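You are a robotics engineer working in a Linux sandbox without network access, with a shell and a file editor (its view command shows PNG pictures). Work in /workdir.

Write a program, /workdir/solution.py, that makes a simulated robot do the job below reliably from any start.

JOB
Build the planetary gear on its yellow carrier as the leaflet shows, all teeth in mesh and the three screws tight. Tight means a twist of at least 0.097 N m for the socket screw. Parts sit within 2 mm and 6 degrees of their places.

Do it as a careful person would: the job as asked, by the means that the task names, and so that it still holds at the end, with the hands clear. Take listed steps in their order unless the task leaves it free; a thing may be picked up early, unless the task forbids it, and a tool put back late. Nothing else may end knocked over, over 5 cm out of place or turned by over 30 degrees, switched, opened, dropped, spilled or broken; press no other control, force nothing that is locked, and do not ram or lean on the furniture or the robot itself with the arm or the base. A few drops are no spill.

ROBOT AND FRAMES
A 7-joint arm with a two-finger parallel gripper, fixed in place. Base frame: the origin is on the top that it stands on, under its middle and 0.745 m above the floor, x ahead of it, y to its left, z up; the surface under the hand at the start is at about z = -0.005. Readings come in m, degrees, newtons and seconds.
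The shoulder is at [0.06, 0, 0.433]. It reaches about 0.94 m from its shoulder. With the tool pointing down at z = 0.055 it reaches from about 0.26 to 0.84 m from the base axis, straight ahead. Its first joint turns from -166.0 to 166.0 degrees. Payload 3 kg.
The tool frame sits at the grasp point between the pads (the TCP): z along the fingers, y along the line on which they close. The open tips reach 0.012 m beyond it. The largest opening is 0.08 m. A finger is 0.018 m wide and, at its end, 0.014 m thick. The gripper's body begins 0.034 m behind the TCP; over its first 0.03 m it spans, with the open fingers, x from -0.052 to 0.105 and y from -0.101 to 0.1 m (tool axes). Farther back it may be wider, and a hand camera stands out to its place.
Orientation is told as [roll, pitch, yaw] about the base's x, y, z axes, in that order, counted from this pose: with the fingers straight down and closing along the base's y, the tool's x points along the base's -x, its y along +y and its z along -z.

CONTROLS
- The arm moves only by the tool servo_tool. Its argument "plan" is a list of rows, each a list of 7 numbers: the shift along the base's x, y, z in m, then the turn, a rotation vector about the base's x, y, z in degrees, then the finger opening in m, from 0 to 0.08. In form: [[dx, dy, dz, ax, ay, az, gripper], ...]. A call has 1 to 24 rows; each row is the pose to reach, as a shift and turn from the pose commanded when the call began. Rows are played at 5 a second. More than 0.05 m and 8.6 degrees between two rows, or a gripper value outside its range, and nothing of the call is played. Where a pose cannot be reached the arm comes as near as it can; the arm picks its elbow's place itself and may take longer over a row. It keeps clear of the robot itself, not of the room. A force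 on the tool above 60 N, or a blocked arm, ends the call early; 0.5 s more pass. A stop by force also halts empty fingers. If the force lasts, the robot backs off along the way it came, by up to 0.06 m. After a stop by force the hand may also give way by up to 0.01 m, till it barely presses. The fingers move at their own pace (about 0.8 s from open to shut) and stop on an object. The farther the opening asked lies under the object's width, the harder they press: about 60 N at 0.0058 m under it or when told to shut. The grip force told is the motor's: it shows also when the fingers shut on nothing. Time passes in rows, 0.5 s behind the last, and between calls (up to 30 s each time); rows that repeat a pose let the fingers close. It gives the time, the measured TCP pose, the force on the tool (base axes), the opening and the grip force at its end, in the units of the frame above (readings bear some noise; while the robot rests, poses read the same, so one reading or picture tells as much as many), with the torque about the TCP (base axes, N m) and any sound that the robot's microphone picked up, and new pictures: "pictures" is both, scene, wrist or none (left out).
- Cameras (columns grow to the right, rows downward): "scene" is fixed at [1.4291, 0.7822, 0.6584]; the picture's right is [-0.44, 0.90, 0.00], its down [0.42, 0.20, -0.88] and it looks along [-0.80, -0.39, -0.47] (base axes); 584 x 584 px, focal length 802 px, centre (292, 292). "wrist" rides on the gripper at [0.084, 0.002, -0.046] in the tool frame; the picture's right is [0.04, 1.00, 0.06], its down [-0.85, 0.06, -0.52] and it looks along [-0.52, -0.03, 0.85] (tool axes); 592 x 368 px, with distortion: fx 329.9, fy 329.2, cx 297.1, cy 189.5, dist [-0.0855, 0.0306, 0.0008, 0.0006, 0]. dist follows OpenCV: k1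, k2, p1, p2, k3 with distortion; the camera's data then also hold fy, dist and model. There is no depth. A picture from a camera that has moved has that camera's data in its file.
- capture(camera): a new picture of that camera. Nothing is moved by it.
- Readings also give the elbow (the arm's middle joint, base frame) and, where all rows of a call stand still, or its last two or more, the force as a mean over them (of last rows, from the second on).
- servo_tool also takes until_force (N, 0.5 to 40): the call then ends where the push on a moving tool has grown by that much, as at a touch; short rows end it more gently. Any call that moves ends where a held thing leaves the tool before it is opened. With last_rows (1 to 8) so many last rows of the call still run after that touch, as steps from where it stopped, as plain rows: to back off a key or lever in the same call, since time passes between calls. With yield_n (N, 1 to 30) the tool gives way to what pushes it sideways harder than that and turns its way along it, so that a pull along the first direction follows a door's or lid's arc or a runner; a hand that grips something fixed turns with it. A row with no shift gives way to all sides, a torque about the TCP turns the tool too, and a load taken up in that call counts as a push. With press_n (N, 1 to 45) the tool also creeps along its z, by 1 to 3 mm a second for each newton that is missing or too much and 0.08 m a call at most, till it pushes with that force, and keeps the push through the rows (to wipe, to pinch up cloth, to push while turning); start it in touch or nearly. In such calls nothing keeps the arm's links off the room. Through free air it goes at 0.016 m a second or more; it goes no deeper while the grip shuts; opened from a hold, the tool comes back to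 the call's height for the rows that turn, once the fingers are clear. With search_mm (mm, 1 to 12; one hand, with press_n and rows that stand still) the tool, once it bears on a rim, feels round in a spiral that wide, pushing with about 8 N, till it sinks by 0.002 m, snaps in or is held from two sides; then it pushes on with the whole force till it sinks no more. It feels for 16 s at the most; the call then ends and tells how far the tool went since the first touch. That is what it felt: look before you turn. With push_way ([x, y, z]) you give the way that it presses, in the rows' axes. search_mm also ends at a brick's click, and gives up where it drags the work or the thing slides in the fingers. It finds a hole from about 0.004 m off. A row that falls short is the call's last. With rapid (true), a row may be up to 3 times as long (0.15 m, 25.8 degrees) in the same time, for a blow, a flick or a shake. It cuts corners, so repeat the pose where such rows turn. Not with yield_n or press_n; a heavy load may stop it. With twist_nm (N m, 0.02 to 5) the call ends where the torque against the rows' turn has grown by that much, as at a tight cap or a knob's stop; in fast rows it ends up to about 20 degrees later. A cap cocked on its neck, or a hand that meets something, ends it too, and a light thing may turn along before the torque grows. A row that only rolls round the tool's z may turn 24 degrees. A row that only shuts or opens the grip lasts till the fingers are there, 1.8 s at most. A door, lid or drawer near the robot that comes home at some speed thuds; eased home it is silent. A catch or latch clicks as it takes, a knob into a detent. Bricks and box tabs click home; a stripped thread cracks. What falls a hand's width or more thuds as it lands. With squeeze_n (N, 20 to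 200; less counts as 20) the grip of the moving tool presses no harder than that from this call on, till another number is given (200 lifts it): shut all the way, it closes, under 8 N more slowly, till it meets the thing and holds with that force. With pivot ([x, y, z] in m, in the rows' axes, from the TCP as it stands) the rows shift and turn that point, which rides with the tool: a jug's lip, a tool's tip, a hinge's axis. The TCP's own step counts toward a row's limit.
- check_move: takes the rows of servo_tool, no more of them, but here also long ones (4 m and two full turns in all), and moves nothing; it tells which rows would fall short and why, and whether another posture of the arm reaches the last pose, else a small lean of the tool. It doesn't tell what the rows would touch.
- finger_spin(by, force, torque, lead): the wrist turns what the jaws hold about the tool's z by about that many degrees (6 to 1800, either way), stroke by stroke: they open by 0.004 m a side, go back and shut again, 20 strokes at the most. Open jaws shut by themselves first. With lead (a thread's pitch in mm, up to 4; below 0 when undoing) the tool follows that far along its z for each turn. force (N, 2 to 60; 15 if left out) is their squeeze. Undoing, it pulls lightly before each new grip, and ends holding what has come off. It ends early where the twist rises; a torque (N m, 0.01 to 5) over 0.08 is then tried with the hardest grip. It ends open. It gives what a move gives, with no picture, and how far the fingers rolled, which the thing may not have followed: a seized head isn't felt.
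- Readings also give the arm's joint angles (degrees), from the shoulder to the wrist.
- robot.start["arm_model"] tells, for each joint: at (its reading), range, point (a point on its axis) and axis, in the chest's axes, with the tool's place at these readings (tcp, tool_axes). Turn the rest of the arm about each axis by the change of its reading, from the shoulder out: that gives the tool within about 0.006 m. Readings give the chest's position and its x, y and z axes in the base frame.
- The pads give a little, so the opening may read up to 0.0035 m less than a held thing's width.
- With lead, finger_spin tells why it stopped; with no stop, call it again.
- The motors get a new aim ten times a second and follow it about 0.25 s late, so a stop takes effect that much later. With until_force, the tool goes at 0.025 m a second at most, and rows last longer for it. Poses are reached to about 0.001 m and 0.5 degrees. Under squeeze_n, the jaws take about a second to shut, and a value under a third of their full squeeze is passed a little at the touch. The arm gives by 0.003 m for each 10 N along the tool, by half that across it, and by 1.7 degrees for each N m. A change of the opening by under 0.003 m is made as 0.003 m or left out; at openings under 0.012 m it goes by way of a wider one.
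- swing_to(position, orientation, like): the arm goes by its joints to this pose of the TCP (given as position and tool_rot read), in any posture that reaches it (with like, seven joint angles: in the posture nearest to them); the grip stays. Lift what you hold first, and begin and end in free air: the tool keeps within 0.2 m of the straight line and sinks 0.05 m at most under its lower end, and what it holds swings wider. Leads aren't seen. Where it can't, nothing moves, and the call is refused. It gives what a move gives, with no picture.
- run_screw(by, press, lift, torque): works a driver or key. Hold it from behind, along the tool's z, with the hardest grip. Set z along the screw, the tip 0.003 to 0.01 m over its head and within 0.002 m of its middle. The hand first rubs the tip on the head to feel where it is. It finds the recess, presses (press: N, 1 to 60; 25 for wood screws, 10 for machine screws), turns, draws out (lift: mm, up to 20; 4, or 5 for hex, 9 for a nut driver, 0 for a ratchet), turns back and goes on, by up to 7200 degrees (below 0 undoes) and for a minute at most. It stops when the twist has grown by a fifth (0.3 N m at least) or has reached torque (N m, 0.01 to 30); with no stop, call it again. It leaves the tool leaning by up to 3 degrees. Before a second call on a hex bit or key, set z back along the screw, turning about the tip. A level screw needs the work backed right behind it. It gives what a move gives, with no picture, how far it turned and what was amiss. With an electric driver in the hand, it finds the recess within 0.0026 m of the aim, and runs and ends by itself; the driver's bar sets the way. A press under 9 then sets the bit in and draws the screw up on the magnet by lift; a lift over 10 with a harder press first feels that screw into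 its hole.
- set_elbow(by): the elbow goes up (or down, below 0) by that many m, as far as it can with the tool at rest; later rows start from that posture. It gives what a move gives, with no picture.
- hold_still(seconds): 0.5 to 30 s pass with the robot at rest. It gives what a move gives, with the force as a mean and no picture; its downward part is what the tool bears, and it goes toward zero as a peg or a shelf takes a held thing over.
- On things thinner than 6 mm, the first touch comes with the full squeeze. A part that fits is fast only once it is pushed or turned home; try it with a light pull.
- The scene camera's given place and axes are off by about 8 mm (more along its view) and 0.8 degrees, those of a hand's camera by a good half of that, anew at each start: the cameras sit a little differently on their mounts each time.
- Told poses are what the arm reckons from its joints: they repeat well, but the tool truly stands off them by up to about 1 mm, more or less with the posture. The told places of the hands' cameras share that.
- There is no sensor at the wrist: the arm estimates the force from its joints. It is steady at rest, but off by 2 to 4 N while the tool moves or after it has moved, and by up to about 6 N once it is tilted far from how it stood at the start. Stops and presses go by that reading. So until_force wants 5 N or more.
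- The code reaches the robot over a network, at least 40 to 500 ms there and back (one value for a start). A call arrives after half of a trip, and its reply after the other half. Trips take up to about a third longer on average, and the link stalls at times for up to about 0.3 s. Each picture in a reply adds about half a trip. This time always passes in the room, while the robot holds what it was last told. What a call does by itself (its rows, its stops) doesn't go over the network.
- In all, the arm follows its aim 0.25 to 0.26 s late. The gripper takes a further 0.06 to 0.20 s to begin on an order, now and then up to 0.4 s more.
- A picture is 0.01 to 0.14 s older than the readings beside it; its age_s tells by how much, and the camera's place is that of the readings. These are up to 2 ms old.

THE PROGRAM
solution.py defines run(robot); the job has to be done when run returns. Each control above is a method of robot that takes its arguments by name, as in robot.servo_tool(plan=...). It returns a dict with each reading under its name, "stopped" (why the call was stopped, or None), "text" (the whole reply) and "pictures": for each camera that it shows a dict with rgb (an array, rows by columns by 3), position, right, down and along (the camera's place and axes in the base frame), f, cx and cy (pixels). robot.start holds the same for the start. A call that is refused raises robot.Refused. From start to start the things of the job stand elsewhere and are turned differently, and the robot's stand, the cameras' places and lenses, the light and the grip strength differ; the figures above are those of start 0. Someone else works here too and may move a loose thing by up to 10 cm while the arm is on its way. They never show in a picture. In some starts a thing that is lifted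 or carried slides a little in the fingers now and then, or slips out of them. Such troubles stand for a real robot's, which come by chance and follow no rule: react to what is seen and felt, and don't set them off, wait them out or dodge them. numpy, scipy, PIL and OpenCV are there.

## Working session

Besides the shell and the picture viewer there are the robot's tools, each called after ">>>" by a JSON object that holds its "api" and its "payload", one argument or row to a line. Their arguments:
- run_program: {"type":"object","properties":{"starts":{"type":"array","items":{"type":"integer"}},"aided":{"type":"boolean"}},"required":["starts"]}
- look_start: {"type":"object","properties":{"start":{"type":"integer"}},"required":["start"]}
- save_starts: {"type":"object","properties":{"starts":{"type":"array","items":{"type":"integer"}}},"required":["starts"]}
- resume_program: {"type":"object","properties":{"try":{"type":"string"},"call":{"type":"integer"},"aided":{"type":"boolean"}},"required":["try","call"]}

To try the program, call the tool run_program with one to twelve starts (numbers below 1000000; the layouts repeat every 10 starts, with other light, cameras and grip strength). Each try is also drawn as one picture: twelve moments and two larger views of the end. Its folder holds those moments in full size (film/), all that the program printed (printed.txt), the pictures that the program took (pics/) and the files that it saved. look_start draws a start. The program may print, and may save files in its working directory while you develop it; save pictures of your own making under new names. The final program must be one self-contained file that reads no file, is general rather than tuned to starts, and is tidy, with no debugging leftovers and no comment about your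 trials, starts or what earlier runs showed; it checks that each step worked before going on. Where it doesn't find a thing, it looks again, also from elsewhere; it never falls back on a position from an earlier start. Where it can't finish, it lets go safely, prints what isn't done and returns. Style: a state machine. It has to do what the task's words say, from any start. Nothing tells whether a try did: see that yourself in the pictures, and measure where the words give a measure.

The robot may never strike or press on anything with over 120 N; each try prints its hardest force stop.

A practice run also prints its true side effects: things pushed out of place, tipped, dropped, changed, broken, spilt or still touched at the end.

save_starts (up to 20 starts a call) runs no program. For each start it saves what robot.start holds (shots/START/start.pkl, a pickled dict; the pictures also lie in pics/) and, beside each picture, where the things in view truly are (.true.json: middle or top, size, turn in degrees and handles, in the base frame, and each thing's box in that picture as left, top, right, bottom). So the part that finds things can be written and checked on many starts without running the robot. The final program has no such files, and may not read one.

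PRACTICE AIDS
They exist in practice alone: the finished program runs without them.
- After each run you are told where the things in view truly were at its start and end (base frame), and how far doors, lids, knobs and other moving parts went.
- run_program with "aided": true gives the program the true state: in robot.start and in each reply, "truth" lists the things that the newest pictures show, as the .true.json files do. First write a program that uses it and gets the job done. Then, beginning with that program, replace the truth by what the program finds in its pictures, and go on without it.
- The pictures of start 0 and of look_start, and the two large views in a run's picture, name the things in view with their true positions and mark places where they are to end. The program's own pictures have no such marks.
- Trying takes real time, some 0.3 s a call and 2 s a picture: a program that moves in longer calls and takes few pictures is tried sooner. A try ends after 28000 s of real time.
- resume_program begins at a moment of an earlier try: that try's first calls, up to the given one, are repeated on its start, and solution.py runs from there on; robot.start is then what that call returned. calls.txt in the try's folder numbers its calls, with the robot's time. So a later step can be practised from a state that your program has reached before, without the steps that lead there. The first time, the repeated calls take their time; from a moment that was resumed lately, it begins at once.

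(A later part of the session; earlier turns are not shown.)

```bash
cd /workdir && cat src/a_head.py src/b_view.py src/c_space.py
```

```text
"""Builds the planetary stage on its yellow carrier, in the order of the leaflet.

A pose is [x, y, z, yaw, pitch, roll] in metres and degrees in the base frame; the pitch is
about the line on which the fingers close. Sizes of the kit are nominal; they are multiplied
by the scale that is measured on the carrier.
"""
from dataclasses import dataclass, field, replace
from itertools import product

import cv2
import numpy as np
from scipy import ndimage
from scipy.optimize import least_squares
from scipy.spatial.transform import Rotation

MM = 0.001
UP = np.array([0.0, 0.0, 1.0])
BATCH = 8000  # points that are worked on at once

# The robot.
SHOULDER = np.array([0.06, 0.0])
TOOL_DOWN = np.diag([-1.0, 1.0, -1.0])
TIP = 12 * MM
PAD_HALF = 8.5 * MM
WIDE_OPEN = 80 * MM
GIVE = 0.3 * MM  # along the tool, for each newton
FIRM_PUSH = 38
PITCHES = (0, 6, -6, 12, -12, 24, 32, 38, 44, 50, 56)  # at which the hand grips
FLATTEST = 80  # the pitch beyond which the wrist comes too near the bench
FOREARM_ROLL = 25  # adds to the range of the wrist when the hand points outward
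BODY_GAP = 13 * MM  # the robot may refuse to bring its hand nearer to itself
SURVEY_HEIGHT = 0.32  # the hand is clear of all that stands on the bench
SWING_HEIGHT = 0.36
BENCH_GUESS = -5 * MM

# The carrier; heights count from its face.
CARRIER_HEIGHT = 20 * MM
CARRIER_RADIUS = 76.5 * MM
BOLT_CIRCLE = 70 * MM
BOLT_HOLE = 3.1 * MM
PIN_CIRCLE = 34 * MM
PIN_RADIUS = 6 * MM
PIN_HEIGHT = 36 * MM

# What else stands on the bench.
LEAFLET_SIZE = np.array([0.40, 0.30, 0.14])
LEAFLET_SLOPE = 60.5
KEY_OFFSET, KEY_HEIGHT, KEY_HANDLE = 92, 110, (9, 30, 9)  # mm, from the middle screw
PEG = ((9, 22), (42, 8))  # mm; the radius and height of a peg, and of the board round it
TALLEST_PART = 70 * MM

# Screwing; angles in degrees, twists in N m.
SCREW_HEAD = 6 * MM
SCREW_LEAD = 1 * MM
STROKE = 56
HARD_STROKE = 28
TIGHT = 0.11

PATIENCE = 10  # setbacks in a row before the job is given up


class Trouble(Exception):
    """A step did not work."""


def heading(degrees):
    """Level unit vectors at these angles."""
    angle = np.radians(degrees)
    return np.stack([np.cos(angle), np.sin(angle), np.zeros_like(angle)], axis=-1)


def bearing(vector):
    return np.degrees(np.arctan2(vector[..., 1], vector[..., 0]))


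def wrap(degrees, period=360.0):
    return (degrees + period / 2) % period - period / 2


def apart(a, b):
    """Distance as seen from above."""
    return np.linalg.norm(np.asarray(a)[..., :2] - np.asarray(b)[..., :2], axis=-1)


def spokes(count):
    return heading(np.arange(count) * 360.0 / count)


def attitude(pose):
    return Rotation.from_euler("ZXY", np.asarray(pose)[..., [3, 5, 4]], degrees=True)


def pose_of(position, rotation):
    return np.concatenate([position, rotation.as_euler("ZXY", degrees=True)[..., [0, 2, 1]]], axis=-1)


def told_pose(reading):
    return pose_of(reading["position"], Rotation.from_euler("xyz", reading["tool_rot"], degrees=True))


def tool_axes(pose):
    """The tool's x, y and z as columns."""
    return attitude(pose).as_matrix() @ TOOL_DOWN


def shifted(pose, shift):
    moved = np.array(pose, dtype=float)
    moved[..., :3] += shift
    return moved


def at_height(pose, height):
    return shifted(pose, UP * (height - pose[2]))


def backed_off(poses, distance):
    return shifted(poses, -tool_axes(poses)[..., 2] * distance)


def swung(points, angles, axis):
    """Points turned about an upright axis."""
    return axis + Rotation.from_rotvec(np.multiply.outer(angles, UP), degrees=True).apply(points - axis)


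def turned(pose, angles, axis=None):
    """The pose turned by each of the angles about an upright axis, or about its own."""
    poses = pose + np.outer(angles, [0, 0, 0, 1, 0, 0])
    poses[:, :3] = swung(pose[:3], angles, pose[:3] if axis is None else axis)
    return poses


# ---------------------------------------------------------------------------- pictures

class View:
    """A picture with its camera. Colours are logarithmic, so that light only adds to them."""

    def __init__(self, picture):
        self.told_place = np.array(picture["position"], dtype=float)
        axes = np.array([picture["right"], picture["down"], picture["along"]]).T
        self.told_axes = Rotation.from_matrix(axes).as_matrix()
        self.place, self.axes = self.told_place, self.told_axes
        self.focal = np.array([picture["f"], picture.get("fy", picture["f"])])
        self.middle = np.array([picture["cx"], picture["cy"]]) - 0.5
        self.dist = np.array(picture.get("dist", np.zeros(5)), dtype=float)
        smooth = cv2.GaussianBlur(np.asarray(picture["rgb"], dtype=np.float32), (0, 0), 0.6)
        self.image = np.log(smooth + 12)
        self.cast = np.zeros(3, dtype=np.float32)

    def remount(self, mount):
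        """Corrects the told camera by a shift and a turn in its own axes."""
        self.place = self.told_place + self.told_axes @ mount[:3]
        self.axes = self.told_axes @ Rotation.from_rotvec(mount[3:]).as_matrix()

    def blank(self, corners):
        """Takes out the pixels that a convex body hides."""
        pixels = self.pixels(corners, limit=9.0)
        pixels = pixels[pixels[:, 0] > -9000]
        if len(pixels) > 2:
            mask = np.zeros(self.image.shape[:2], np.uint8)
            cv2.fillConvexPoly(mask, cv2.convexHull(pixels.astype(np.int32)), 1)
            self.image[mask > 0] = np.nan

    def _distort(self, x, y):
        k1, k2, p1, p2, k3 = self.dist
        r2 = x * x + y * y
        gain = 1 + r2 * (k1 + r2 * (k2 + r2 * k3)) + 2 * (p1 * y + p2 * x)
        return x * gain + p2 * r2, y * gain + p1 * r2

    def pixels(self, points, limit=2.5):
        """Where rows of points show in the picture; far outside it for those beyond the lens's model."""
        local = self.axes.T @ points.T - (self.place @ self.axes)[:, None]
        x, y = local[:2] / np.maximum(local[2], 1e-4)
        pixels = self._distort(x, y) * self.focal[:, None] + self.middle[:, None]
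        return np.column_stack(np.where(x * x + y * y > limit, -1e4, pixels))

    def to_height(self, points, height):
        """Slides points along their lines of sight to another height."""
        sight = points - self.place
        return self.place + sight * (height - self.place[2]) / sight[..., 2:]

    def colours(self, points):
        """The colour seen at each point; NaN where it is out of view."""
        flat = points.reshape(-1, 3)
        seen = np.empty(flat.shape, np.float32)
        for first in range(0, len(flat), BATCH):
            pixels = self.pixels(flat[first:first + BATCH]).astype(np.float32)[None]
            seen[first:first + BATCH] = cv2.remap(self.image, pixels, None, cv2.INTER_LINEAR, borderValue=(np.nan,) * 3)
        return (seen - self.cast).reshape(points.shape)

    def grain(self, point):
        """The size of a pixel at that point."""
        return np.linalg.norm(point - self.place) / self.focal[0]


class Plan:
    """A picture redrawn from above, on the level plane through a point."""

    def __init__(self, view, centre, reach, step):
        ticks = np.arange(-reach, reach + step / 2, step)
        self.points = np.stack(np.broadcast_arrays(centre[0] + ticks, centre[1] + ticks[:, None], centre[2]), axis=-1)
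        self.colours = view.colours(self.points)
        self.step = step

    def around(self, layer, radius, count):
        """For every cell, the layer's values at so many places on a circle round it."""
        layer = np.ascontiguousarray(layer, dtype=np.float32)
        flags = cv2.INTER_LINEAR | cv2.WARP_INVERSE_MAP
        return np.array([cv2.warpAffine(layer, np.array([[1, 0, x], [0, 1, y]]), layer.shape,
                                        flags=flags, borderValue=np.nan)
                         for x, y, _ in spokes(count) * radius / self.step])

    def peaks(self, score, least, spacing, most):
        """The best local maxima of a score, as (value, point)."""
        score = np.nan_to_num(score, nan=-9.0)
        tops = ndimage.maximum_filter(score, 2 * int(spacing / self.step) + 1)
        chosen = (score == tops) & (score > least)
        order = np.argsort(-score[chosen])[:most]
        return list(zip(score[chosen][order], self.points[chosen][order]))


def yellowness(colours):
    return np.minimum(colours[..., 0], colours[..., 1]) - colours[..., 2]


def mixed(change, mix):
    """A change of colour along a mix of red, green and blue, or the best of several; with no mix, its size."""
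    return np.linalg.norm(change, axis=-1) if mix is None else (change @ np.atleast_2d(mix).T).max(axis=-1)


def share(contrast, enough):
    """How far a contrast is there all round (first axis), from 0 to 1."""
    return np.clip(np.nan_to_num(contrast) / enough, -0.5, 1).mean(axis=0)


def trace_circle(view, centre, radius, slack, mix, count):
    """Edge points near a level circle. A mix of colours rises outward there."""
    step = min(view.grain(centre) / 3, slack / 4)
    offsets = np.arange(-slack, slack + step / 2, step)
    ways = spokes(count)
    profile = np.exp(view.colours(centre + ways[:, None] * (radius + offsets)[:, None]))
    slope = ndimage.gaussian_filter1d(profile, 1.5, axis=1, order=1, mode="nearest")
    slope = mixed(slope, mix)
    seen = np.isfinite(slope).all(axis=1)
    slope = np.nan_to_num(slope)
    best = slope.argmax(axis=1)
    inner = np.clip(best, 1, len(offsets) - 2)
    before, top, after = (slope[np.arange(count), inner + k] for k in (-1, 0, 1))
    fine = 0.5 * (after - before) / np.maximum(2 * top - before - after, 1e-6)
    good = seen & (best == inner) & (top * view.grain(centre) / step > 1.5)
    return (centre + ways * (radius + offsets[inner] + fine * step)[:, None])[good]


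def fit_circle(points, centre, radius):
    """Middle, radius and scatter of the level circle through most of the points."""
    guess = np.array([centre[0], centre[1], radius])
    weight = np.ones(len(points))
    for _ in range(8):
        distance = apart(points, guess)
        slopes = np.column_stack([(points[:, :2] - guess[:2]) / distance[:, None], np.ones(len(points))])
        miss = distance - guess[2]
        change = np.linalg.lstsq(slopes * weight[:, None], miss * weight, rcond=1e-3)[0]
        guess += change
        miss = np.abs(miss - slopes @ change)
        weight = 1 / np.hypot(1, miss / (1.5 * np.median(miss) + 0.03 * MM))
    return np.array([guess[0], guess[1], centre[2]]), guess[2], np.median(miss)


# ---------------------------------------------------------------------------- room to move

@dataclass
class Post:
    """An upright cylinder or tube that reaches down to the bench."""
    top: np.ndarray
    radius: float
    bore: float = -1.0

    def distance(self, points):
        out = np.hypot(points[..., 0] - self.top[0], points[..., 1] - self.top[1])
        side = np.maximum(out - self.radius, self.bore - out)
        over = points[..., 2] - self.top[2]
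        return np.hypot(np.maximum(side, 0), np.maximum(over, 0)) + np.minimum(np.maximum(side, over), 0)


@dataclass
class Box:
    centre: np.ndarray
    half: tuple
    axes: np.ndarray = field(default_factory=lambda: np.eye(3))

    def distance(self, points):
        out = np.abs((points - self.centre) @ self.axes) - self.half
        return np.linalg.norm(np.maximum(out, 0), axis=-1) + np.minimum(out.max(axis=-1), 0)

    def lattice(self):
        ticks = np.array(np.meshgrid(*[np.linspace(-1, 1, 11)] * 3)).reshape(3, -1).T
        return self.centre + ticks * self.half @ self.axes.T


ROBOT_BODY = [
    Box(np.array([-0.01, 0.045, 0.088]), (0.16, 0.175, 0.015)),
    Post(np.array([0.0, 0.0, 0.08]), 0.125),
    Post(np.array([*SHOULDER, 0.125]), 0.074),
    Post(np.array([*SHOULDER, 0.5]), 0.062),
    Box(np.array([*SHOULDER, 0.42]), (0.085, 0.085, 0.09)),
]


def prism(low, high, spacing):
    """Points on the skin of a body between two rectangles (x from, x to, y from, y to, z)."""
    low, high = np.array(low), np.array(high)
    sizes = (low[1] - low[0], low[3] - low[2], high[4] - low[4])
    u, v, w = np.meshgrid(*(np.linspace(0, 1, int(abs(size) / spacing) + 2) for size in sizes))
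    skin = (u % 1 == 0) | (v % 1 == 0) | (w == 0)
    u, v, cut = u[skin], v[skin], low + w[skin][:, None] * (high - low)
    return np.column_stack([cut[:, 0] + u * (cut[:, 1] - cut[:, 0]),
                            cut[:, 2] + v * (cut[:, 3] - cut[:, 2]), cut[:, 4]]) * MM


def finger_points(opening, side, spare=0.0, spacing=4.5):
    pad = opening / 2 / MM
    return prism((-9 - spare, 9 + spare, pad - spare, pad + 14 + spare, 12 + spare),
                 (-9.3 - spare, 9.3 + spare, pad - spare, pad + 28 + spare, -34), spacing) * (1, side, 1)


class Body:
    """The arm's kinematics and the hand's shape."""

    def __init__(self, start):
        model = start["arm_model"]
        chest, axes = np.array(start["chest position"]), np.array(start["chest axes"])
        self.rest = np.radians(model["at"])
        self.limits = np.radians(model["range"])
        self.joint_points = np.array(model["point"]) @ axes + chest
        self.joint_axes = np.array(model["axis"]) @ axes
        self.tcp = np.array(start["position"])
        self.tool = tool_axes(told_pose(start))
        camera = View(start["pictures"]["wrist"])
        self.lens = (camera.place - self.tcp) @ self.tool
        self.lens_axes = self.tool.T @ camera.axes
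        self.field = 0.95 * camera.middle / camera.focal
        housing = prism((-16, 16, -16, 16, 4), (-16, 16, -16, 16, -30), 8) @ self.lens_axes.T + self.lens
        self.hand = np.concatenate([
            prism((-21, 21, -102, 102, -34), (-32, 32, -103, 103, -110), 9),
            prism((-52, -20, -18, 18, -46), (-52, -20, -18, 18, -90), 9),
            prism((-48, 48, -90, 60, -110), (-52, 52, -60, 60, -250), 25),
            np.linspace((0.03, 0, -0.095), housing.mean(axis=0), 8), housing])

    def forward(self, joints):
        """Joint points, joint axes, TCP and tool axes for rows of joint angles."""
        turn, shift = np.tile(np.eye(3), (len(joints), 1, 1)), np.zeros((len(joints), 3))
        points, axes = [], []
        for point, axis, angle in zip(self.joint_points, self.joint_axes, (joints - self.rest).T):
            points.append(turn @ point + shift)
            axes.append(turn @ axis)
            turn = turn @ Rotation.from_rotvec(angle[:, None] * axis).as_matrix()
            shift = points[-1] - turn @ point
        return np.stack(points, axis=1), np.stack(axes, axis=1), turn @ self.tcp + shift, turn @ self.tool

    def poses(self, joints):
        """The tool's poses for rows of joint angles in degrees."""
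        _, _, tcp, tool = self.forward(np.radians(joints))
        return pose_of(tcp, Rotation.from_matrix(tool @ TOOL_DOWN))

    def elbow_lean(self, joints):
        """How far the elbow stands beside the upright plane through shoulder and wrist."""
        points = self.forward(np.radians([joints]))[0][0]
        return abs((points[3, :2] - SHOULDER) @ heading(bearing(points[5, :2] - SHOULDER) + 90)[:2])

    def solve(self, poses):
        """Joint angles (degrees) with the elbow up for rows of poses, and which of them are reached."""
        azimuth = bearing(poses[:, :2] - SHOULDER)
        joints = np.tile([0.0, 25, 0, 120, 0, 35, 0], (len(poses), 1))
        joints[:, 0], joints[:, 6] = azimuth, azimuth - poses[:, 3]
        joints, wanted = np.radians(joints), tool_axes(poses)
        low, high = self.limits[:, 0] + 0.03, self.limits[:, 1] - 0.03
        low[3] = np.radians(33)
        ease = np.array([1, 1, 0.5, 1, 1, 1, 1])
        for _ in range(25):
            points, axes, tcp, tool = self.forward(joints)
            twist = Rotation.from_matrix(wanted @ tool.transpose(0, 2, 1)).as_rotvec()
            miss = np.hstack([poses[:, :3] - tcp, 0.3 * twist])
            slopes = np.concatenate([np.cross(axes, tcp[:, None] - points), 0.3 * axes], axis=2) * ease[:, None]
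            pull = np.linalg.solve(slopes.transpose(0, 2, 1) @ slopes + 2e-4 * np.eye(6), miss[..., None])
            change = (slopes @ pull)[..., 0] * ease
            change /= np.maximum(1, np.abs(change).max(axis=1, keepdims=True) / 0.35)
            joints = np.clip(joints + change, low, high)
        return np.degrees(joints), np.linalg.norm(miss, axis=1) < 0.5 * MM

    def strain(self, poses, obstacles):
        """How awkward each pose is for the arm; infinite if it is out of reach or a link would touch."""
        joints, reached = self.solve(poses)
        points = self.forward(np.radians(joints))[0]
        forearm = np.linspace(points[:, 3], points[:, 5], 6, axis=1)
        for obstacle in obstacles:
            reached &= obstacle.distance(forearm).min(axis=1) > 0.055
        limits = np.degrees(self.limits)
        margin = np.minimum(joints - limits[:, 0], limits[:, 1] - joints)
        cost = (np.maximum(0, 1 - margin / 20) ** 2).sum(axis=1) + (joints[:, 2] / 60) ** 2
        cost += np.maximum(0, (55 - joints[:, 3]) / 20) ** 2 + (joints[:, 4] / 120) ** 2
        return np.where(reached, cost, np.inf)

    def clearance(self, poses, opening, obstacles, load=None, enough=0.03):
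        """The least gap between the obstacles and the hand (with a load in tool axes) at each pose."""
        groups = [(finger_points(opening, 1), 0), (finger_points(opening, -1), 0), (self.hand, 2 * MM)]
        if load is not None:
            groups.append((load, 0))
        axes = tool_axes(poses).transpose(0, 2, 1)
        gaps = np.full(len(poses), enough)
        for skin, spare in groups:
            for patch in np.array_split(skin, len(skin) // 150 + 1):
                middle = patch.mean(axis=0)
                size = np.linalg.norm(patch - middle, axis=1).max() + spare
                middles = middle @ axes + poses[:, :3]
                for obstacle in obstacles:
                    near = np.flatnonzero((obstacle.distance(middles) - size < gaps) & (gaps > -2 * MM))
                    if len(near):
                        points = patch @ axes[near] + poses[near, None, :3]
                        gaps[near] = np.minimum(gaps[near], obstacle.distance(points).min(axis=1) - spare)
        return gaps

    def sees(self, points, poses):
        """Whether all the points are in the picture, above the fingers, at each pose."""
        local = ((points - poses[:, None, :3]) @ tool_axes(poses) - self.lens) @ self.lens_axes
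        place = local[..., :2] / local[..., 2:] / self.field
        return np.all((np.abs(place).max(axis=-1) < 1) & (place[..., 1] < 0.65), axis=1)

    def with_lens_at(self, place, poses):
        """The poses shifted so that the hand's camera is at that place."""
        return shifted(poses, place - poses[..., :3] - tool_axes(poses) @ self.lens)

    def aimed_at(self, point, distance, poses):
        """The poses shifted so that the point lies in the middle of the picture."""
        return self.with_lens_at(point - tool_axes(poses) @ self.lens_axes[:, 2] * distance, poses)


def poses_at(point, yaws, pitches, beyond=0):
    """All these attitudes at one point, with the yaw in the range of the wrist or that far beyond it."""
    middle = bearing(point[:2] - SHOULDER) + 45
    turns = [wrap(yaw - middle) + winding for winding in (0, -360, 360) for yaw in yaws]
    return np.array([[*point, middle + turn, pitch, 0.0] for pitch in pitches for turn in turns
                     if abs(turn) <= 180 + beyond])


def carried(pose, point, goal):
    """The poses, at every yaw, that bring a point which rides with the tool to a goal."""
    yaws = poses_at(goal, range(0, 360, 6), [0])[:, 3]
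    return turned(shifted(pose, goal - point), yaws - pose[3], goal)


def tipped(pose, angle, pivot):
    """The pose pitched about a point."""
    offset = Rotation.from_rotvec(heading(pose[3] + 90) * angle, degrees=True).apply(pose[:3] - pivot)
    return np.append(pivot + offset, pose[3:] + (0, angle, 0))


def line(start, goal):
    return np.linspace(start, goal, int(np.linalg.norm(goal[:3] - start[:3]) / 0.015) + 2)


def arc(start, goal, height):
    """Poses from one to another: up to a height, round the robot's column, and down."""
    ends = np.array([start, goal])
    count = int(max(apart(start, goal) / 0.015, np.abs(goal[3:] - start[3:]).max() / 8)) + 2
    level = np.linspace(start, goal, count)
    radii = np.linspace(*apart(ends, SHOULDER), count)
    level[:, :2] = SHOULDER + heading(np.linspace(*bearing(ends[:, :2] - SHOULDER), count))[:, :2] * radii[:, None]
    level[:, 2] = np.maximum(level[:, 2], height)
    return np.vstack([line(start, level[0]), level[1:], line(level[-1], goal)])
```

```bash
cd /workdir && cat src/f_arm.py src/g_bench.py
```

```text
# ---------------------------------------------------------------------------- the arm

class Arm:
    """Moves the tool through absolute poses and keeps track of the pose that is commanded."""

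    def __init__(self, robot):
        self.robot = robot
        self.reading = robot.start
        joints = robot.start["joint angles"]
        self.pose = np.array([0, 0, 0, joints[0] + joints[2] - joints[4] - joints[6], 0, 0])
        self.pose = self.measured
        self.opening = min(robot.start["opening"], WIDE_OPEN)

    @property
    def measured(self):
        pose = told_pose(self.reading)
        pose[3] = self.pose[3] + wrap(pose[3] - self.pose[3])
        return pose

    @property
    def joints(self):
        return np.array(self.reading["joint angles"])

    @property
    def width(self):
        return self.reading["opening"]

    @property
    def jolted(self):
        """Whether the last call was stopped by the force limit, after which the hand gives way."""
        return "passed its limit" in (self.reading["stopped"] or "")

    def rows(self, poses, openings):
        turns = (attitude(poses) * attitude(self.pose).inv()).as_rotvec(degrees=True)
        return np.column_stack([poses[:, :3] - self.pose[:3], turns, np.broadcast_to(openings, len(poses))]).tolist()

    def play(self, poses, openings=None, **options):
        """Plays one row for each pose; tells why the call ended early, if it did."""
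        way = np.vstack([self.pose, poses])
        rows = self.rows(way[1:], self.opening if openings is None else openings)
        self.reading = self.robot.servo_tool(plan=rows, **options)
        self.pose, self.opening = way[-1], rows[-1][6]
        stopped, short = self.reading["stopped"], self.reading.get("out of reach, approached as far as the arm can")
        if stopped or short or "press_n" in options:
            way = np.linspace(way[:-1], way[1:], 50, axis=1).reshape(-1, 6)
            off = way - self.measured
            off[:, 3:] = wrap(off[:, 3:]) * MM
            self.pose = way[np.linalg.norm(off, axis=1).argmin()]
            if "row's line" not in (stopped or ""):
                self.pose = self.measured
        if short:
            raise Trouble("a pose is out of reach")
        return stopped

    def play_all(self, poses, **options):
        for batch in np.array_split(poses, (len(poses) - 1) // 24 + 1):
            stopped = self.play(batch, **options)
            if stopped:
                return stopped
        return None

    def paced(self, way, speed):
        """One pose for each row of a move that starts and ends gently."""
        way = np.vstack([self.pose, way])
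        turns = np.degrees((attitude(way[1:]) * attitude(way[:-1]).inv()).magnitude())
        lengths = np.linalg.norm(np.diff(way[:, :3], axis=0), axis=1)
        clock = np.append(0, np.cumsum(np.maximum(lengths / (0.2 * speed), turns / 8.2) + 1e-6))
        pace = np.ones(int(np.ceil(clock[-1] + 0.9)))
        pace[[0, -1]] = 0.55
        ticks = np.append(np.cumsum(pace) / pace.sum(), 1) * clock[-1]
        return np.column_stack([np.interp(ticks, clock, column) for column in way.T])

    def recentre(self, trust):
        """The commanded pose is not told and drifts; this draws it toward the pose that is measured."""
        self.pose = self.pose + trust * (self.measured - self.pose)

    def go(self, way, speed=0.2):
        """A move through free air."""
        for leg in (way, way[-1:]):
            stopped = self.play_all(self.paced(leg, speed))
            if stopped:
                raise Trouble(f"a move ended early ({stopped})")
            off = self.measured - self.pose
            if np.linalg.norm(off[:3]) < 1.3 * MM and np.abs(off[3:]).max() < 0.8:
                self.recentre(0.3)
                return
            NOTE("sync", off * [1000, 1000, 1000, 1, 1, 1])
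            self.pose = self.measured
        if np.linalg.norm(off[:3]) > 4 * MM:
            raise Trouble("a move fell short")

    def probe(self, poses, force=7):
        """Goes through poses until the tool touches something; tells whether it did."""
        return bool(self.play_all(poses, until_force=force))

    def feel(self, goal, force=7):
        """Probes along a straight line, very slowly toward its end."""
        length = max(np.linalg.norm(goal[:3] - self.pose[:3]), MM)
        left = np.append(np.arange(0, 12, 1.5), np.arange(12, 300, 3.2)) * MM
        return self.probe(goal + np.outer(left[left < length][::-1] / length, self.pose - goal), force)

    def push(self, goal):
        """Pushes firmly down toward a pose; the arm gives, so it aims deeper."""
        self.probe(np.linspace(self.pose, shifted(goal, -UP * (GIVE * FIRM_PUSH + 5 * MM)), 24), FIRM_PUSH)

    def jaws(self, opening):
        self.play([self.pose] * 3, opening)

    def shut(self, squeeze):
        self.play([self.pose] * 6, 0, squeeze_n=squeeze)

    def reaches(self, way):
        """Asks the robot whether it could go through these poses."""
        way = way[np.unique(np.linspace(0, len(way) - 1, 24).round().astype(int))]
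        return not self.robot.check_move(plan=self.rows(way, self.opening)).get("would fall short")

    def raise_elbow(self):
        """The elbow creeps sideways from move to move, toward whatever stands beside the robot."""
        self.reading = self.robot.set_elbow(by=0.3)
        if self.reading["stopped"]:
            self.pose = self.measured
            raise Trouble("the elbow was stopped")

    def swing(self, goal, joints):
        """Goes by the joints into the posture nearest to these angles; tells whether the robot did."""
        turn = attitude(goal).as_euler("xyz", degrees=True).tolist()
        try:
            self.reading = self.robot.swing_to(position=goal[:3].tolist(), orientation=turn, like=joints.tolist())
        except self.robot.Refused:
            return False
        self.pose = goal
        if self.reading["stopped"]:
            self.pose = self.measured
            raise Trouble("a swing was stopped")
        return True


# ---------------------------------------------------------------------------- the work place

@dataclass(frozen=True)
class Hold:
    """How the hand stands to a part that it grips."""
    pitch: float
    twist: float  # the tool's yaw less the part's turn
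    pinch: float = 0.0  # for a grip that only serves to move a lying part: how far beside its middle, in mm

    @classmethod
    def choices(cls, part):
        twists = {PLANET: (90, -90), RING: (90, -90), KEEPER: range(0, 120, 15), SUN: (0, 15)}.get(part.kind, (0,))
        holds = [cls(*choice) for choice in product(PITCHES, (0, 180) if part.lies else twists)]
        pinches = product((0, 12, -12), range(0, 360, 10), (6.5, -6.5)) if part.lies and part.kind.profile else ()
        return holds + [cls(*choice) for choice in pinches]

    def fits(self, part):
        """Whether the part can be taken straight to its seat in this hold."""
        return not (self.pinch or part.lies and part.kind.heel)

    def opening(self, part, spare):
        kind = part.kind
        width = kind.height + 3 if self.pinch else (kind.lying_grip if part.lies else kind.grip)[0]
        return min(width * part.unit + 2 * spare, WIDE_OPEN)

    def poses(self, part, floor=-np.inf):
        """The poses that hold the part so, one for each tooth or arm, with the tips above a floor."""
        kind, lean = part.kind, np.radians(self.pitch)
        spot, out, depth, count = part.top, 0, kind.grip[1], kind.teeth[0] or 60
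        if self.pinch:
            spot, depth, count = part.middle, kind.radius - 0.3, 1
        elif part.lies:
            (_, out, depth), count = kind.lying_grip, 1 if kind.profile else count
        elif kind is RING:
            out = RING.radius - RING.grip[0] / 2
        yaws = part.turn + self.twist + np.arange(count) * 360 / count
        poses = poses_at(spot, yaws, [self.pitch], FOREARM_ROLL if self.pitch > 40 else 0)
        poses[:, 2] = max(spot[2] - depth * part.unit, floor) + TIP * np.cos(lean) + PAD_HALF * abs(np.sin(lean))
        by_corner = self.pitch > 15
        ahead = TIP * np.sin(lean) - PAD_HALF * np.cos(lean) * by_corner + self.pinch * MM
        return shifted(poses, heading(poses[:, 3]) * ahead + heading(poses[:, 3] - self.twist) * out * part.unit)

    def seated(self, part, seat):
        """The poses that have the part, held so, in a seat."""
        if part.lies:
            return carried(part.righted(self.poses(part)[0]), part.top, seat.top)
        return self.poses(seat)


class Bench:
    """What is known of the work place, and the ways to move and to look in it."""

    def __init__(self, robot):
        self.robot = robot
        self.arm = Arm(robot)
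        self.body = Body(robot.start)
        self.mount = np.zeros(6)
        self.cast = np.zeros(3, dtype=np.float32)
        self.carrier = None
        self.leaflet = None
        self.key = []
        self.loose = []
        self.mistaken = []  # parts that were not there at a close look, or could not be gripped
        self.bare = []  # spots on the bench from which a part was taken
        self.pegs = []  # from which a part was taken, with the board round them
        self.fitted = []  # (kind, number of its pin)
        self.load = None  # the outline of the part in the hand, in tool axes

    @property
    def unit(self):
        return self.carrier.scale * MM

    def seat(self, kind, number):
        """The part as it is to sit. Teeth mesh if every planet points a tooth away from the sun."""
        foot = self.carrier.centre if kind.central else self.carrier.pins()[number]
        turn = self.carrier.turn + 120 * number + (180 / RING.teeth[0] if kind is RING else 0)
        return Part(kind, foot + UP * (kind.seat + kind.height) * self.unit, self.unit, turn)

    def wanted(self, kind):
        return [number for number in range(kind.count) if (kind, number) not in self.fitted]

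    def next_kind(self):
        return next((kind for kind in ORDER if self.wanted(kind)), None)

    def vacate(self, part):
        """Notes what is left where a part has been taken."""
        self.loose.remove(part)
        spot = at_height(part.top, self.carrier.bench)
        if not (part.lies or self.on_carrier(spot)):
            if part.base[2] > spot[2] + 5 * MM:
                self.pegs += [Post(spot + UP * height * self.unit, radius * self.unit) for radius, height in PEG]
            else:
                self.bare.append(spot)

    def tall_things(self):
        return self.key + [self.leaflet] * bool(self.leaflet)

    def obstacles(self, without=None):
        things = ROBOT_BODY + self.tall_things() + (self.pegs if without and without.lies else [])
        if self.carrier:
            centre, scale = self.carrier.centre, self.carrier.scale
            things += [Post(np.append(centre[:2], self.carrier.bench), 2.0), Post(centre, CARRIER_RADIUS * scale)]
            things += [Post(pin + UP * PIN_HEIGHT * scale, PIN_RADIUS * scale) for pin in self.carrier.pins()]
            parts = [self.seat(*place) for place in self.fitted] + self.loose
            things += [post for part in parts if part is not without for post in part.shape()]
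        return things

    def bare_spots(self, part):
        """The roomiest spots for a part, where others were or from there toward the carrier, as (room, spot)."""
        obstacles, middle = self.obstacles(without=part), at_height(self.carrier.centre, self.carrier.bench)
        spots = [spot + (middle - spot) * way for spot in self.bare for way in (0, 0.2, 0.4) if part.lies or not way]
        rooms = [(sorted(thing.distance(spot) for thing in obstacles)[1], spot) for spot in spots]
        rooms.sort(key=lambda place: -place[0])
        return [(room, spot) for room, spot in rooms[:4] if room > part.kind.radius * part.unit + 6 * MM]

    def strain(self, poses):
        return self.body.strain(poses, self.tall_things())

    def gaps(self, poses):
        return self.body.clearance(poses, self.arm.width, self.obstacles(), self.load)

    def easiest(self, poses, cost, margin=0.012):
        """The pose with the least cost and strain among those that are free, or None."""
        cost = cost + self.strain(poses) + np.abs(poses[:, 3] - self.arm.pose[3]) / 300
        cost[self.gaps(poses) < margin] = np.inf
        return poses[cost.argmin()] if np.isfinite(cost.min()) else None

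    def free_way(self, goal):
        """The lowest way to a pose that keeps clear of everything and that the arm can follow, or None.

        A wrist that is about to flip over may come round if the tool first goes outward and leans.
        """
        start, (roll, bend) = self.arm.pose, self.arm.joints[4:6]
        leads = [start[None]]
        if abs(roll) > 90 and bend < 0:
            out = shifted(start, 0.08 * heading(bearing(start[:2] - SHOULDER)) + 0.01 * UP)
            leads += [line(start, out + (0, 0, 0, 0, *lean[:2])) for lean in spokes(8) * (10 - bend)]
        lowest = min(start[2], goal[2])
        if self.carrier and apart(start, goal) > 0.06:
            hang = TIP if self.load is None else max(TIP, -(self.load @ tool_axes(start)[2]).min())
            lowest = max(lowest, self.carrier.bench + TALLEST_PART + hang + 0.01)
        for height, lead in product(np.arange(lowest, max(start[2], goal[2], SURVEY_HEIGHT) + 0.08, 0.02), leads):
            way = np.vstack([lead[:-1], arc(lead[-1], goal, height)])
            gaps = self.gaps(way)
            needs = [gaps[end] + 0.15 * apart(way, way[end]) - 1.5 * MM for end in (0, -1)]
            if np.all(gaps >= np.minimum(np.minimum(*needs), 0.02)) and self.arm.reaches(way):
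                return way
        return None

    def leads_away(self, way, margin):
        """Whether a way keeps that far from things, or at least as far as where it begins."""
        gaps = self.gaps(way)
        return gaps.min() >= min(gaps[0] - 1.5 * MM, margin)

    def rise(self, height, speed):
        """Lifts the hand toward a height, as far as the way is free and no joint comes to its end."""
        start = self.arm.pose
        for top in np.arange(height, start[2], -0.025):
            way, beyond = (line(start, at_height(start, end)) for end in (top, top + 0.02))
            if (self.gaps(way[:1])[0] < MM or self.leads_away(way, 3 * MM)) and self.arm.reaches(beyond):
                self.arm.go(way, speed)
                return

    def swing_toward(self, goal):
        """Brings the arm into an easy posture high over the bench; tells whether it could."""
        self.rise(SWING_HEIGHT, 0.15)
        azimuth = bearing(self.arm.pose[:2] - SHOULDER)
        outward = np.append(SHOULDER, SWING_HEIGHT) + 0.45 * heading(azimuth)
        poses = np.vstack([at_height(goal, max(goal[2], SWING_HEIGHT)),
                           poses_at(outward, [self.arm.pose[3], azimuth, azimuth + 90], [0])])
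        for pose, joints, reached in zip(poses, *self.body.solve(poses)):
            way = self.body.poses(np.linspace(self.arm.joints, joints, 40))
            NOTE("swing", self.arm.joints, joints, reached, self.gaps(way)[0], self.gaps(way).min())
            if reached and self.leads_away(way, 0.02) and self.arm.swing(pose, joints):
                return True
        return False

    def travel(self, goal):
        """Goes to a pose. The arm changes its posture where it has to, and after its wrist has flipped."""
        far = apart(self.arm.pose, goal) > 0.12
        if far and self.load is None and abs(self.arm.joints[4]) > 120:
            self.swing_toward(goal)
        if self.body.elbow_lean(self.arm.joints) > (0.08 if far else 0.16):
            NOTE("elbow", self.body.elbow_lean(self.arm.joints), self.arm.joints)
            self.arm.raise_elbow()
            NOTE("elbow2", self.body.elbow_lean(self.arm.joints), self.arm.joints, (self.arm.measured - self.arm.pose) * [1000, 1000, 1000, 1, 1, 1])
        for swings_left in (2, 1, 0):
            way = self.free_way(goal)
            if way is not None:
                self.arm.go(way, 0.22 if self.load is None else 0.16)
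                return
            if not (swings_left and self.swing_toward(goal)):
                raise Trouble("no free way is found")

    def snap(self):
        """A picture from the hand, without the fingers and the leaflet."""
        view = View(self.robot.capture(camera="wrist")["pictures"]["wrist"])
        self.correct(view)
        pose = self.arm.measured
        for side in (1, -1):
            view.blank(finger_points(self.arm.width, side, 1.5) @ tool_axes(pose).T + pose[:3])
        return view

    def correct(self, view):
        view.remount(self.mount)
        view.cast = self.cast
        if self.leaflet:
            view.blank(self.leaflet.lattice())
            view.blank(ROBOT_BODY[0].lattice())

    def look_down_at(self, spot, distance, lowest=-np.inf):
        """A picture of a spot from as steeply above as the arm allows, or None."""
        poses = self.body.aimed_at(spot, distance, poses_at(spot, range(0, 360, 15), range(0, 61, 10)))
        slant = np.degrees(np.arccos(-(tool_axes(poses) @ self.body.lens_axes[:, 2])[:, 2]))
        pose = self.easiest(poses, (slant / 20) ** 2 + np.where(poses[:, 2] < lowest, np.inf, 0), 0.025)
        if pose is None:
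            return None
        self.travel(pose)
        return self.snap()

    def overview(self, turn, distance):
        """Pictures from high up, of the carrier and all round it."""
        centre = self.carrier.centre
        spots = centre + heading(bearing(centre[:2] - SHOULDER) + turn + 60 * np.arange(6)) * distance
        views = [self.look_down_at(spot, 0.42, SURVEY_HEIGHT) for spot in spots]
        return [view for view in views if view]

    def on_carrier(self, point):
        return apart(point, self.carrier.centre) < CARRIER_RADIUS * self.carrier.scale

    def sightings(self, views, kind, feet):
        """Likely parts of that kind where they are laid out or at these heights, the likeliest first."""
        unit, due, found = self.unit, kind is self.next_kind(), []
        for foot in {kind.foot, *feet}:
            floor, high = at_height(self.carrier.centre, self.carrier.bench + foot * MM), foot * MM >= CARRIER_HEIGHT
            trust = 1 if foot == kind.foot else 0.6 if high else 0.9
            if due or not high:
                found += [(trust * score, Part(kind, top, unit, doubt=(5 if feet else 2) * MM))
                          for score, top in search(views, kind, unit, floor + UP * kind.height * unit, 0.55)
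                          if self.on_carrier(top) == high]
            if due and kind.profile and foot in feet:
                level = floor + UP * kind.lying_height * unit
                found += [(trust * score ** 2, part) for score, part in search_lying(views, kind, unit, level, 0.55)
                          if score > CLEAR_OUTLINE and not self.on_carrier(part.middle)]
        return [part for _, part in sorted(found, key=lambda peak: -peak[0] * 0.6 ** self.letdowns(peak[1]))]

    def letdowns(self, part):
        """How often a sighting like this one has come to nothing."""
        return sum(other.kind is part.kind and other.lies == part.lies and apart(other.top, part.top) < 0.012
                   for other in self.mistaken)

    def take_stock(self, views, feet=()):
        """Finds the parts that are still to be fitted; tells whether all are there."""
        unit = self.unit
        self.loose = [part for part in self.loose if self.on_carrier(part.top) and part not in self.mistaken]
        for kind in (RING, KEEPER, PLANET, BUTTON, COLLAR, SCREW, BEARING, WASHER, SUN):
            count = len(self.wanted(kind)) - sum(part.kind is kind for part in self.loose)
            seated = [self.seat(*place) for place in self.fitted if place[0] is kind]
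            for found in self.sightings(views, kind, feet) if count else ():
                taken = self.key + [post for part in self.loose + seated for post in part.shape()]
                ground = at_height(found.middle, self.carrier.bench - 0.01)
                if count and all(thing.distance(ground) > 0.3 * kind.radius * unit for thing in taken):
                    NOTE("stock", kind.name, found.top, found.lies * found.turn or "")
                    self.loose.append(found)
                    count -= 1
        return len(self.loose) == sum(len(self.wanted(kind)) for kind in ORDER)

    def sight_carrier(self, view, reach):
        """Takes the carrier's place from a picture; tells whether it shows there."""
        before, found = self.carrier, locate_carrier(view, self.carrier, reach)
        NOTE("carrier", reach, 0, found and ((found.centre - before.centre) / MM, found.turn - before.turn))
        if found:
            if apart(found.centre, before.centre) > 6 * MM or abs(found.turn - before.turn) > 4:
                found = with_pins_seen([view], found, covered=not self.wanted(KEEPER))
            self.carrier = replace(found, centre=at_height(found.centre, before.centre[2]))
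        return bool(found)

    def look_at_carrier(self, pose):
        """Finds the carrier anew, if it can be with the hand turned as in that pose."""
        stands = ((34, 0.205, 0), (34, 0.205, 0.08), (34, 0.205, -0.08), (24, 0.22, 0), (30, 0.31, 0))
        for slant, distance, side in stands:
            lean = np.radians(slant - pose[4])
            lens = distance * (UP * np.cos(lean) - heading(pose[3]) * np.sin(lean)) + side * heading(pose[3] + 90)
            stand = self.easiest(self.body.with_lens_at(self.carrier.centre + lens, pose[None]), 0)
            if stand is not None and slant - pose[4] < 50:
                self.travel(stand)
                if self.sight_carrier(self.snap(), 0.02):
                    return
        for distance in (0.32, 0.27, 0.38):
            view = self.look_down_at(self.carrier.centre, distance)
            if view and self.sight_carrier(view, 0.02):
                return
        raise Trouble("the carrier is not where it was")
```

```bash
cd /workdir && sed -n 1,300p src/h_job.py
```

```text
# ---------------------------------------------------------------------------- the job

def stirred(pose, reach, part):
    """Poses that press a little below this one while they circle, and rock the teeth of a part that has some."""
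    phase = np.arange(1, 25) / 24
    size = reach * np.interp(phase, (0, 0.6, 0.85, 1), (0.4, 1, 1, 0))
    count, radius, _ = part.kind.teeth
    angles = np.degrees(size / (radius * part.unit)) * np.sin(4 * np.pi * phase) if count else 0 * phase
    shifts = heading(1080 * phase) * size[:, None] - np.outer(0.6 + 1.6 * phase, UP * MM)
    return shifted(turned(pose, angles, part.top), shifts)


class Job:
    """The states of the job. Each does one step, checks it and returns the next state."""

    def __init__(self, robot):
        self.robot = robot
        self.bench = Bench(robot)
        self.arm, self.body = self.bench.arm, self.bench.body
        self.home = self.arm.pose[:3]
        self.views = []
        self.calibrated = False
        self.kind = self.number = self.part = None  # what is being fitted, and on which pin
        self.hold = self.pick = self.put = None  # how it is held, and the poses that take and seat it
        self.rise = 0.0  # how far above its seat the fingers have to let go
        self.proud = np.inf  # how far the head of the screw stands off the keeper
        self.done = set()  # what is fitted and has passed its check
        self.felt = []  # how much higher than seen these parts were felt to be
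        self.setbacks = 0  # since the last step that worked
        self.shunned = []  # the grips at these setbacks

    # ---- getting to know the bench

    def find_carrier(self):
        bench = self.bench
        spots = [spot for picture in self.robot.start["pictures"].values() for spot in spot_carrier(View(picture))]
        spots = [spot for _, spot in sorted(spots, key=lambda peak: -peak[0])]
        spots += list(at_height(self.home, BENCH_GUESS + CARRIER_HEIGHT) + spokes(6) * 0.2)
        bench.rise(SURVEY_HEIGHT, 0.1)
        for spot in spots:
            view = bench.look_down_at(spot, 0.405, SURVEY_HEIGHT)
            for _, centre in spot_carrier(view) if view else ():
                found = find_bolt_circle(view, Carrier(centre), 0.03)
                if found:
                    bench.carrier = found[0]
                    self.views = [view] + bench.overview(30, 0.3)
                    bench.leaflet = bench.leaflet or find_leaflet(self.views, bench.carrier)
                    return self.calibrate_camera
        raise Trouble("the carrier is not found")

    def calibrate_camera(self):
        bench, views = self.bench, []
        centre = bench.carrier.centre
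        stands = ((-80, 0, 0.22), (0, 0, 0.19), (0, 35, 0.2), (0, 15, 0.3),
                  (90, 0, 0.2), (180, 0, 0.2), (180, 20, 0.2), (90, 30, 0.2))
        for yaw, pitch, distance in stands:
            yaws = bearing(centre[:2] - SHOULDER) + yaw + np.array([0, -20, 20])
            poses = self.body.aimed_at(centre, distance, poses_at(centre, yaws, [pitch, pitch - 10, pitch + 10]))
            pose = bench.easiest(poses, np.array([0, 1, 1, 1, 2, 2, 1, 2, 2]) / 2, 0.029)
            if pose is not None:
                bench.travel(pose)
                views.append(bench.snap())
        bench.mount, bench.carrier = calibrate(views, bench.carrier)
        bench.cast = colour_cast(views, bench.carrier)
        NOTE("calibrated", bench.mount, bench.carrier, bench.cast)
        rough, bench.leaflet = bench.leaflet, None
        for view in self.views:
            bench.correct(view)
        bench.leaflet = find_leaflet(self.views, bench.carrier) or rough
        for view in self.views:
            bench.correct(view)
        self.calibrated = True
        return self.find_parts

    def find_parts(self):
        bench, close = self.bench, []
        views, self.views = self.views, []
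        for turn, distance, feet in ((30, 0.3, ()), (0, 0.36, (0,)), (15, 0.16, (0, 9, 22, 44))):
            if feet or not views:
                views += bench.overview(turn, distance)
            feet = (0, 9) if self.setbacks else feet
            bench.take_stock(views, feet)
            for part in sorted(bench.loose, key=lambda part: apart(part.top, self.arm.pose)):
                if all(apart(part.top, spot) > 0.075 for spot in close):
                    near = [other.top for other in bench.loose if apart(other.top, part.top) < 0.09]
                    close.append(np.mean(near, axis=0))
                    view = bench.look_down_at(close[-1], 0.27, bench.carrier.bench + 0.17)
                    views += [view] * bool(view)
            complete = bench.take_stock(views, feet)
            screws = np.array([part.top for part in bench.loose if part.kind is SCREW])
            if len(screws) == 3 and apart(screws, screws.mean(axis=0)).max() < 0.045:
                bench.key = find_key(views, bench.carrier, screws)
            NOTE("key", bench.key, "leaflet", bench.leaflet)
            if complete:
                break
        return self.choose_part

    # ---- planning

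    def opening(self, spare):
        return self.hold.opening(self.part, spare)

    def raised(self, poses):
        """Where the part is off its peg or out of its hole."""
        return shifted(poses, UP * (22 if self.kind is SCREW else 16) * MM)

    def viewing(self, poses):
        """Where the camera has the part in view on the way to these grips."""
        poses = backed_off(poses, 0.055 + 1.2 * self.kind.radius * MM)
        poses[..., 2] = np.maximum(poses[..., 2], self.bench.carrier.bench + TALLEST_PART + TIP)
        return poses

    def above_work(self, pose):
        """The pose lifted until the part is over all that is built, even if it has slid down in the fingers."""
        bench, centre = self.bench, self.bench.carrier.centre
        highest = max(post.top[2] for post in bench.obstacles()
                      if isinstance(post, Post) and apart(post.top, centre) < BOLT_CIRCLE)
        hang = (self.kind.grip[1] - self.kind.seat) * bench.unit
        return at_height(pose, self.put[2] + highest - centre[2] + hang + 8 * MM)

    def second_stand(self, front):
        """A pose with the hand turned alike that sees the part from another side, as steeply as can be."""
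        part = self.part
        sight = front[:3] + tool_axes(front) @ self.body.lens - part.top
        distance = np.linalg.norm(sight)
        slant, side, far = np.reshape(np.meshgrid(range(5, 50, 5), range(0, 360, 30), (0.85, 1.1, 1.4)), (3, -1, 1))
        ways = heading(front[3] + side[:, 0]) * np.sin(np.radians(slant)) + UP * np.cos(np.radians(slant))
        poses = self.body.with_lens_at(part.top + ways * far * distance, np.tile(front, (len(ways), 1)))
        useful = self.body.sees(part.top + spokes(8) * (30 if part.lies else part.kind.radius + 7) * part.unit, poses)
        useful &= ways @ sight / distance < np.cos(np.radians(20))
        stand = self.bench.easiest(poses, np.where(useful, ((slant / 20) ** 2 + 2 * far)[:, 0], np.inf), 0.01)
        return backed_off(front, 0.05) if stand is None else stand

    def dislike(self, poses, part):
        """The cost of grips that are like those which have not worked."""
        cost = 0.0
        for failed in self.shunned:
            turn = poses[:, 3] - failed[3]
            cost += 1.0 * (np.abs(wrap(turn)) < 30) + (np.abs(poses[:, 4] - failed[4]) < 8)
            cost += 6.0 * part.lies * (np.abs(wrap(turn, 180)) < 25) * (apart(poses, failed) < 8 * MM)
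        return cost

    def plan_grasp(self, part):
        """The best way to take the part and to put it in, as (cost, hold, pose)."""
        bench, obstacles = self.bench, self.bench.obstacles(without=part)
        best = (np.inf, None, None)
        for hold in Hold.choices(part):
            least = abs(hold.pitch) / 15 + (6 - abs(np.sin(np.radians(hold.twist))) if hold.pinch else 0)
            if least < best[0]:
                poses, opening = hold.poses(part, bench.carrier.bench + 0.8 * MM), hold.opening(part, 3.5 * MM)
                stands = (shifted(poses, UP * 2 * MM), self.raised(poses), self.viewing(poses))
                gaps = np.min([self.body.clearance(stand, opening, obstacles) for stand in stands], axis=0)
                cost = least + np.maximum(bench.strain(poses), bench.strain(stands[2]))
                cost += np.abs(poses[:, 3] - self.arm.pose[3]) / 300 + self.dislike(poses, part)
                cost += np.minimum(4, (BODY_GAP - self.body.clearance(poses, opening, ROBOT_BODY, None, BODY_GAP)) / MM)
                cost += np.where(gaps > 1.5 * MM, 5 * MM / np.maximum(gaps, MM), np.inf)
                if cost.min() < best[0]:
                    if hold.fits(part):
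                        cost += self.plan_fitting(part, hold)[0]
                    elif part.kind.heel:
                        cost += min(self.plan_standing(part, hold, poses[0])[0], 20)
                    best = min(best, (cost.min(), hold, poses[cost.argmin()]), key=lambda plan: plan[0])
        return best

    def plan_fitting(self, part, hold):
        """The best pose to let go of the part in its seat, as (cost, pose, how far above the seat)."""
        bench, obstacles = self.bench, self.bench.obstacles(without=part)
        seated = hold.seated(part, bench.seat(part.kind, self.number))
        strain = bench.strain(seated) + np.abs(seated[:, 3] - self.arm.pose[3]) / 300
        best = (np.inf, None, None)
        rises = (0, 4, 7, 10, 13) if part.kind is RING or part.lies else (0, 1, 2)
        for penalty, rise in enumerate(np.array(rises) * MM):
            poses = shifted(seated, UP * rise)
            gaps, sides = (self.body.clearance(shifted(poses, UP * lift), hold.opening(part, 2 * MM), obstacles)
                           for lift in (0, 5 * MM))
            cost = strain + penalty / 2 + np.where(gaps > 0.4 * MM, 3 * MM / np.maximum(sides, MM / 2), np.inf)
            best = min(best, (cost.min(), poses[cost.argmin()], rise), key=lambda plan: plan[0])
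        return best

    def plan_resting(self, part, hold, pose, point, height):
        """The best pose that has a point of the part that high over a bare spot, as (cost, pose)."""
        bench, obstacles = self.bench, self.bench.obstacles(without=part)
        best = (np.inf, None)
        for room, spot in bench.bare_spots(part):
            poses = carried(pose, point, spot + UP * height)
            gaps = np.min([self.body.clearance(shifted(poses, UP * lift), hold.opening(part, 3.5 * MM), obstacles)
                           for lift in (3 * MM, TALLEST_PART)], axis=0)
            turn = np.abs(poses[:, 3] - pose[3])
            cost = bench.strain(poses) + turn / 300 + 1.5 * part.lies * (turn < 45) + 0.1 / room
            cost += np.where(gaps > 3 * MM, 5 * MM / np.maximum(gaps, MM), np.inf)
            cost += 0.1 / ROBOT_BODY[0].distance(at_height(spot, ROBOT_BODY[0].centre[2])).clip(MM)
            best = min(best, (cost.min(), poses[cost.argmin()]), key=lambda plan: plan[0])
        return best

    def plan_standing(self, part, hold, pick):
        """The best pose to let go of a toppled part so that it comes to stand, as (cost, pose)."""
        if part.lies and part.kind.heel and not hold.pinch and abs(part.on_heel(pick)[4]) < FLATTEST:
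            for rise in (0, 7, 14, 21):
                height = (part.kind.height + rise) * part.unit
                cost, pose = self.plan_resting(part, hold, part.on_heel(pick), part.top, height)
                if np.isfinite(cost):
                    return cost + rise / 5, pose
        return np.inf, None

    def seated_pose(self, yaw):
        """The pose near that yaw that has the part, as it was gripped, in its seat."""
        seat, count = self.bench.seat(self.kind, self.number), self.kind.teeth[0]
        turn = yaw - self.pick[3]
        if count:
            turn += wrap(seat.turn - self.part.turn - turn, 360 / count)
        return shifted(turned(self.part.righted(self.pick), [turn], self.part.top)[0], seat.top - self.part.top)

    def holds(self):
        if self.bench.load is None:
            return False
        return (MM if self.hold.pinch else self.opening(-1.8 * MM)) < self.arm.width < self.opening(0.75 * MM)

    def shortfall(self):
        """How much lower the part in the hand has to go."""
        return self.arm.measured[2] - self.put[2] - self.rise

    def may_be_home(self):
        """Whether the part has left the fingers, or is in its seat if it has slid down in them."""
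        return self.shortfall() < max(2 * MM, self.kind.grip[1] * self.bench.unit - self.rise) or not self.holds()

    def sticks(self, height):
        """Whether a part that high above its seat has gone on part of the way and may be pushed the rest."""
        way = max(self.kind.entry - self.kind.seat - 6, 5) * self.bench.unit
        return self.kind not in (RING, SCREW) and 2 * MM < height < way

    # ---- one part after the other

    def choose_part(self):
        bench = self.bench
        for kind, number in bench.fitted:
            if (kind, number) not in self.done:
                self.kind, self.number = kind, number
                return self.reach_screw if kind is SCREW else self.check_seat
        self.kind = bench.next_kind()
        if self.kind is None:
            return self.stand_clear
        self.number = bench.wanted(self.kind)[0]
        parts = [part for part in bench.loose if part.kind is self.kind]
        NOTE("=====", self.kind.name, self.number)
        if not parts:
            raise Trouble(f"no {self.kind.name} is found")
        in_the_way = [part for part in parts if bench.on_carrier(part.top)]
        plans = [(*self.plan_grasp(part), part) for part in in_the_way or parts]
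        cost, self.hold, self.pick, self.part = min(plans, key=lambda plan: plan[0])
        NOTE("plan", cost, self.hold, self.pick)
        if not np.isfinite(cost):
            bench.mistaken += parts
            raise Trouble(f"no way to grip a {self.kind.name} is found")
        return self.look_at_part

    def look_at_part(self):
        bench, part = self.bench, self.part
        front = self.viewing(self.pick)
        views = []
        for pose in (self.second_stand(front), front):
            bench.travel(pose)
            views.append(bench.snap())
        found = (measure_lying if part.lies and part.kind.profile else measure)(views, part, 7 * MM)
        if not found or found.base[2] < bench.carrier.bench - 4 * MM:
            bench.mistaken.append(part)
            raise Trouble(f"the {part.kind.name} is not where it was")
        part.top, part.turn, part.lies = found.top, found.turn, found.lies
        seen_from = self.pick
        cost, self.hold, self.pick = self.plan_grasp(part)
        NOTE("replan", cost, self.hold, self.pick)
        if not np.isfinite(cost):
            raise Trouble(f"no way to grip the {part.kind.name} is found")
        return self.grasp if np.abs(self.pick - seen_from)[3:].max() < 31 else self.look_at_part

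    def grasp(self):
        arm, bench, part = self.arm, self.bench, self.part
        arm.opening = self.opening(3.5 * MM)
        arm.go([self.viewing(self.pick)], 0.1)
        over = shifted(self.pick, UP * (part.kind.grip[1] + 5) * MM)
        if not arm.reaches(np.vstack([line(arm.pose, over), line(over, self.pick)])):
            raise Trouble(f"the arm does not reach the {part.kind.name}")
        if arm.feel(over) or arm.feel(self.pick) and arm.measured[2] > self.pick[2] + 1.5 * MM:
            raise Trouble(f"the hand met something at the {part.kind.name}")
        arm.shut(200 if part.kind is RING or part.lies and part.kind.heel else 40)
        NOTE("grasped", arm.width / bench.unit, (arm.measured - self.pick) * [1000, 1000, 1000, 1, 1, 1])
        across = tool_axes(arm.measured)[:, 1]
        part.top = part.top + across * ((arm.measured - self.pick)[:3] @ across)
        self.pick = arm.measured
        bench.load = part.skin(self.pick)
        if not self.holds():
            bench.mistaken.append(part)
            raise Trouble(f"the {part.kind.name} is not in the fingers")
        bench.vacate(part)
        clear = shifted(self.viewing(arm.pose), UP * 0.01)
        arm.go([self.raised(arm.pose)], 0.03)
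        arm.go([clear], 0.1)
        return self.carry if self.hold.fits(part) else self.set_in_the_open
```

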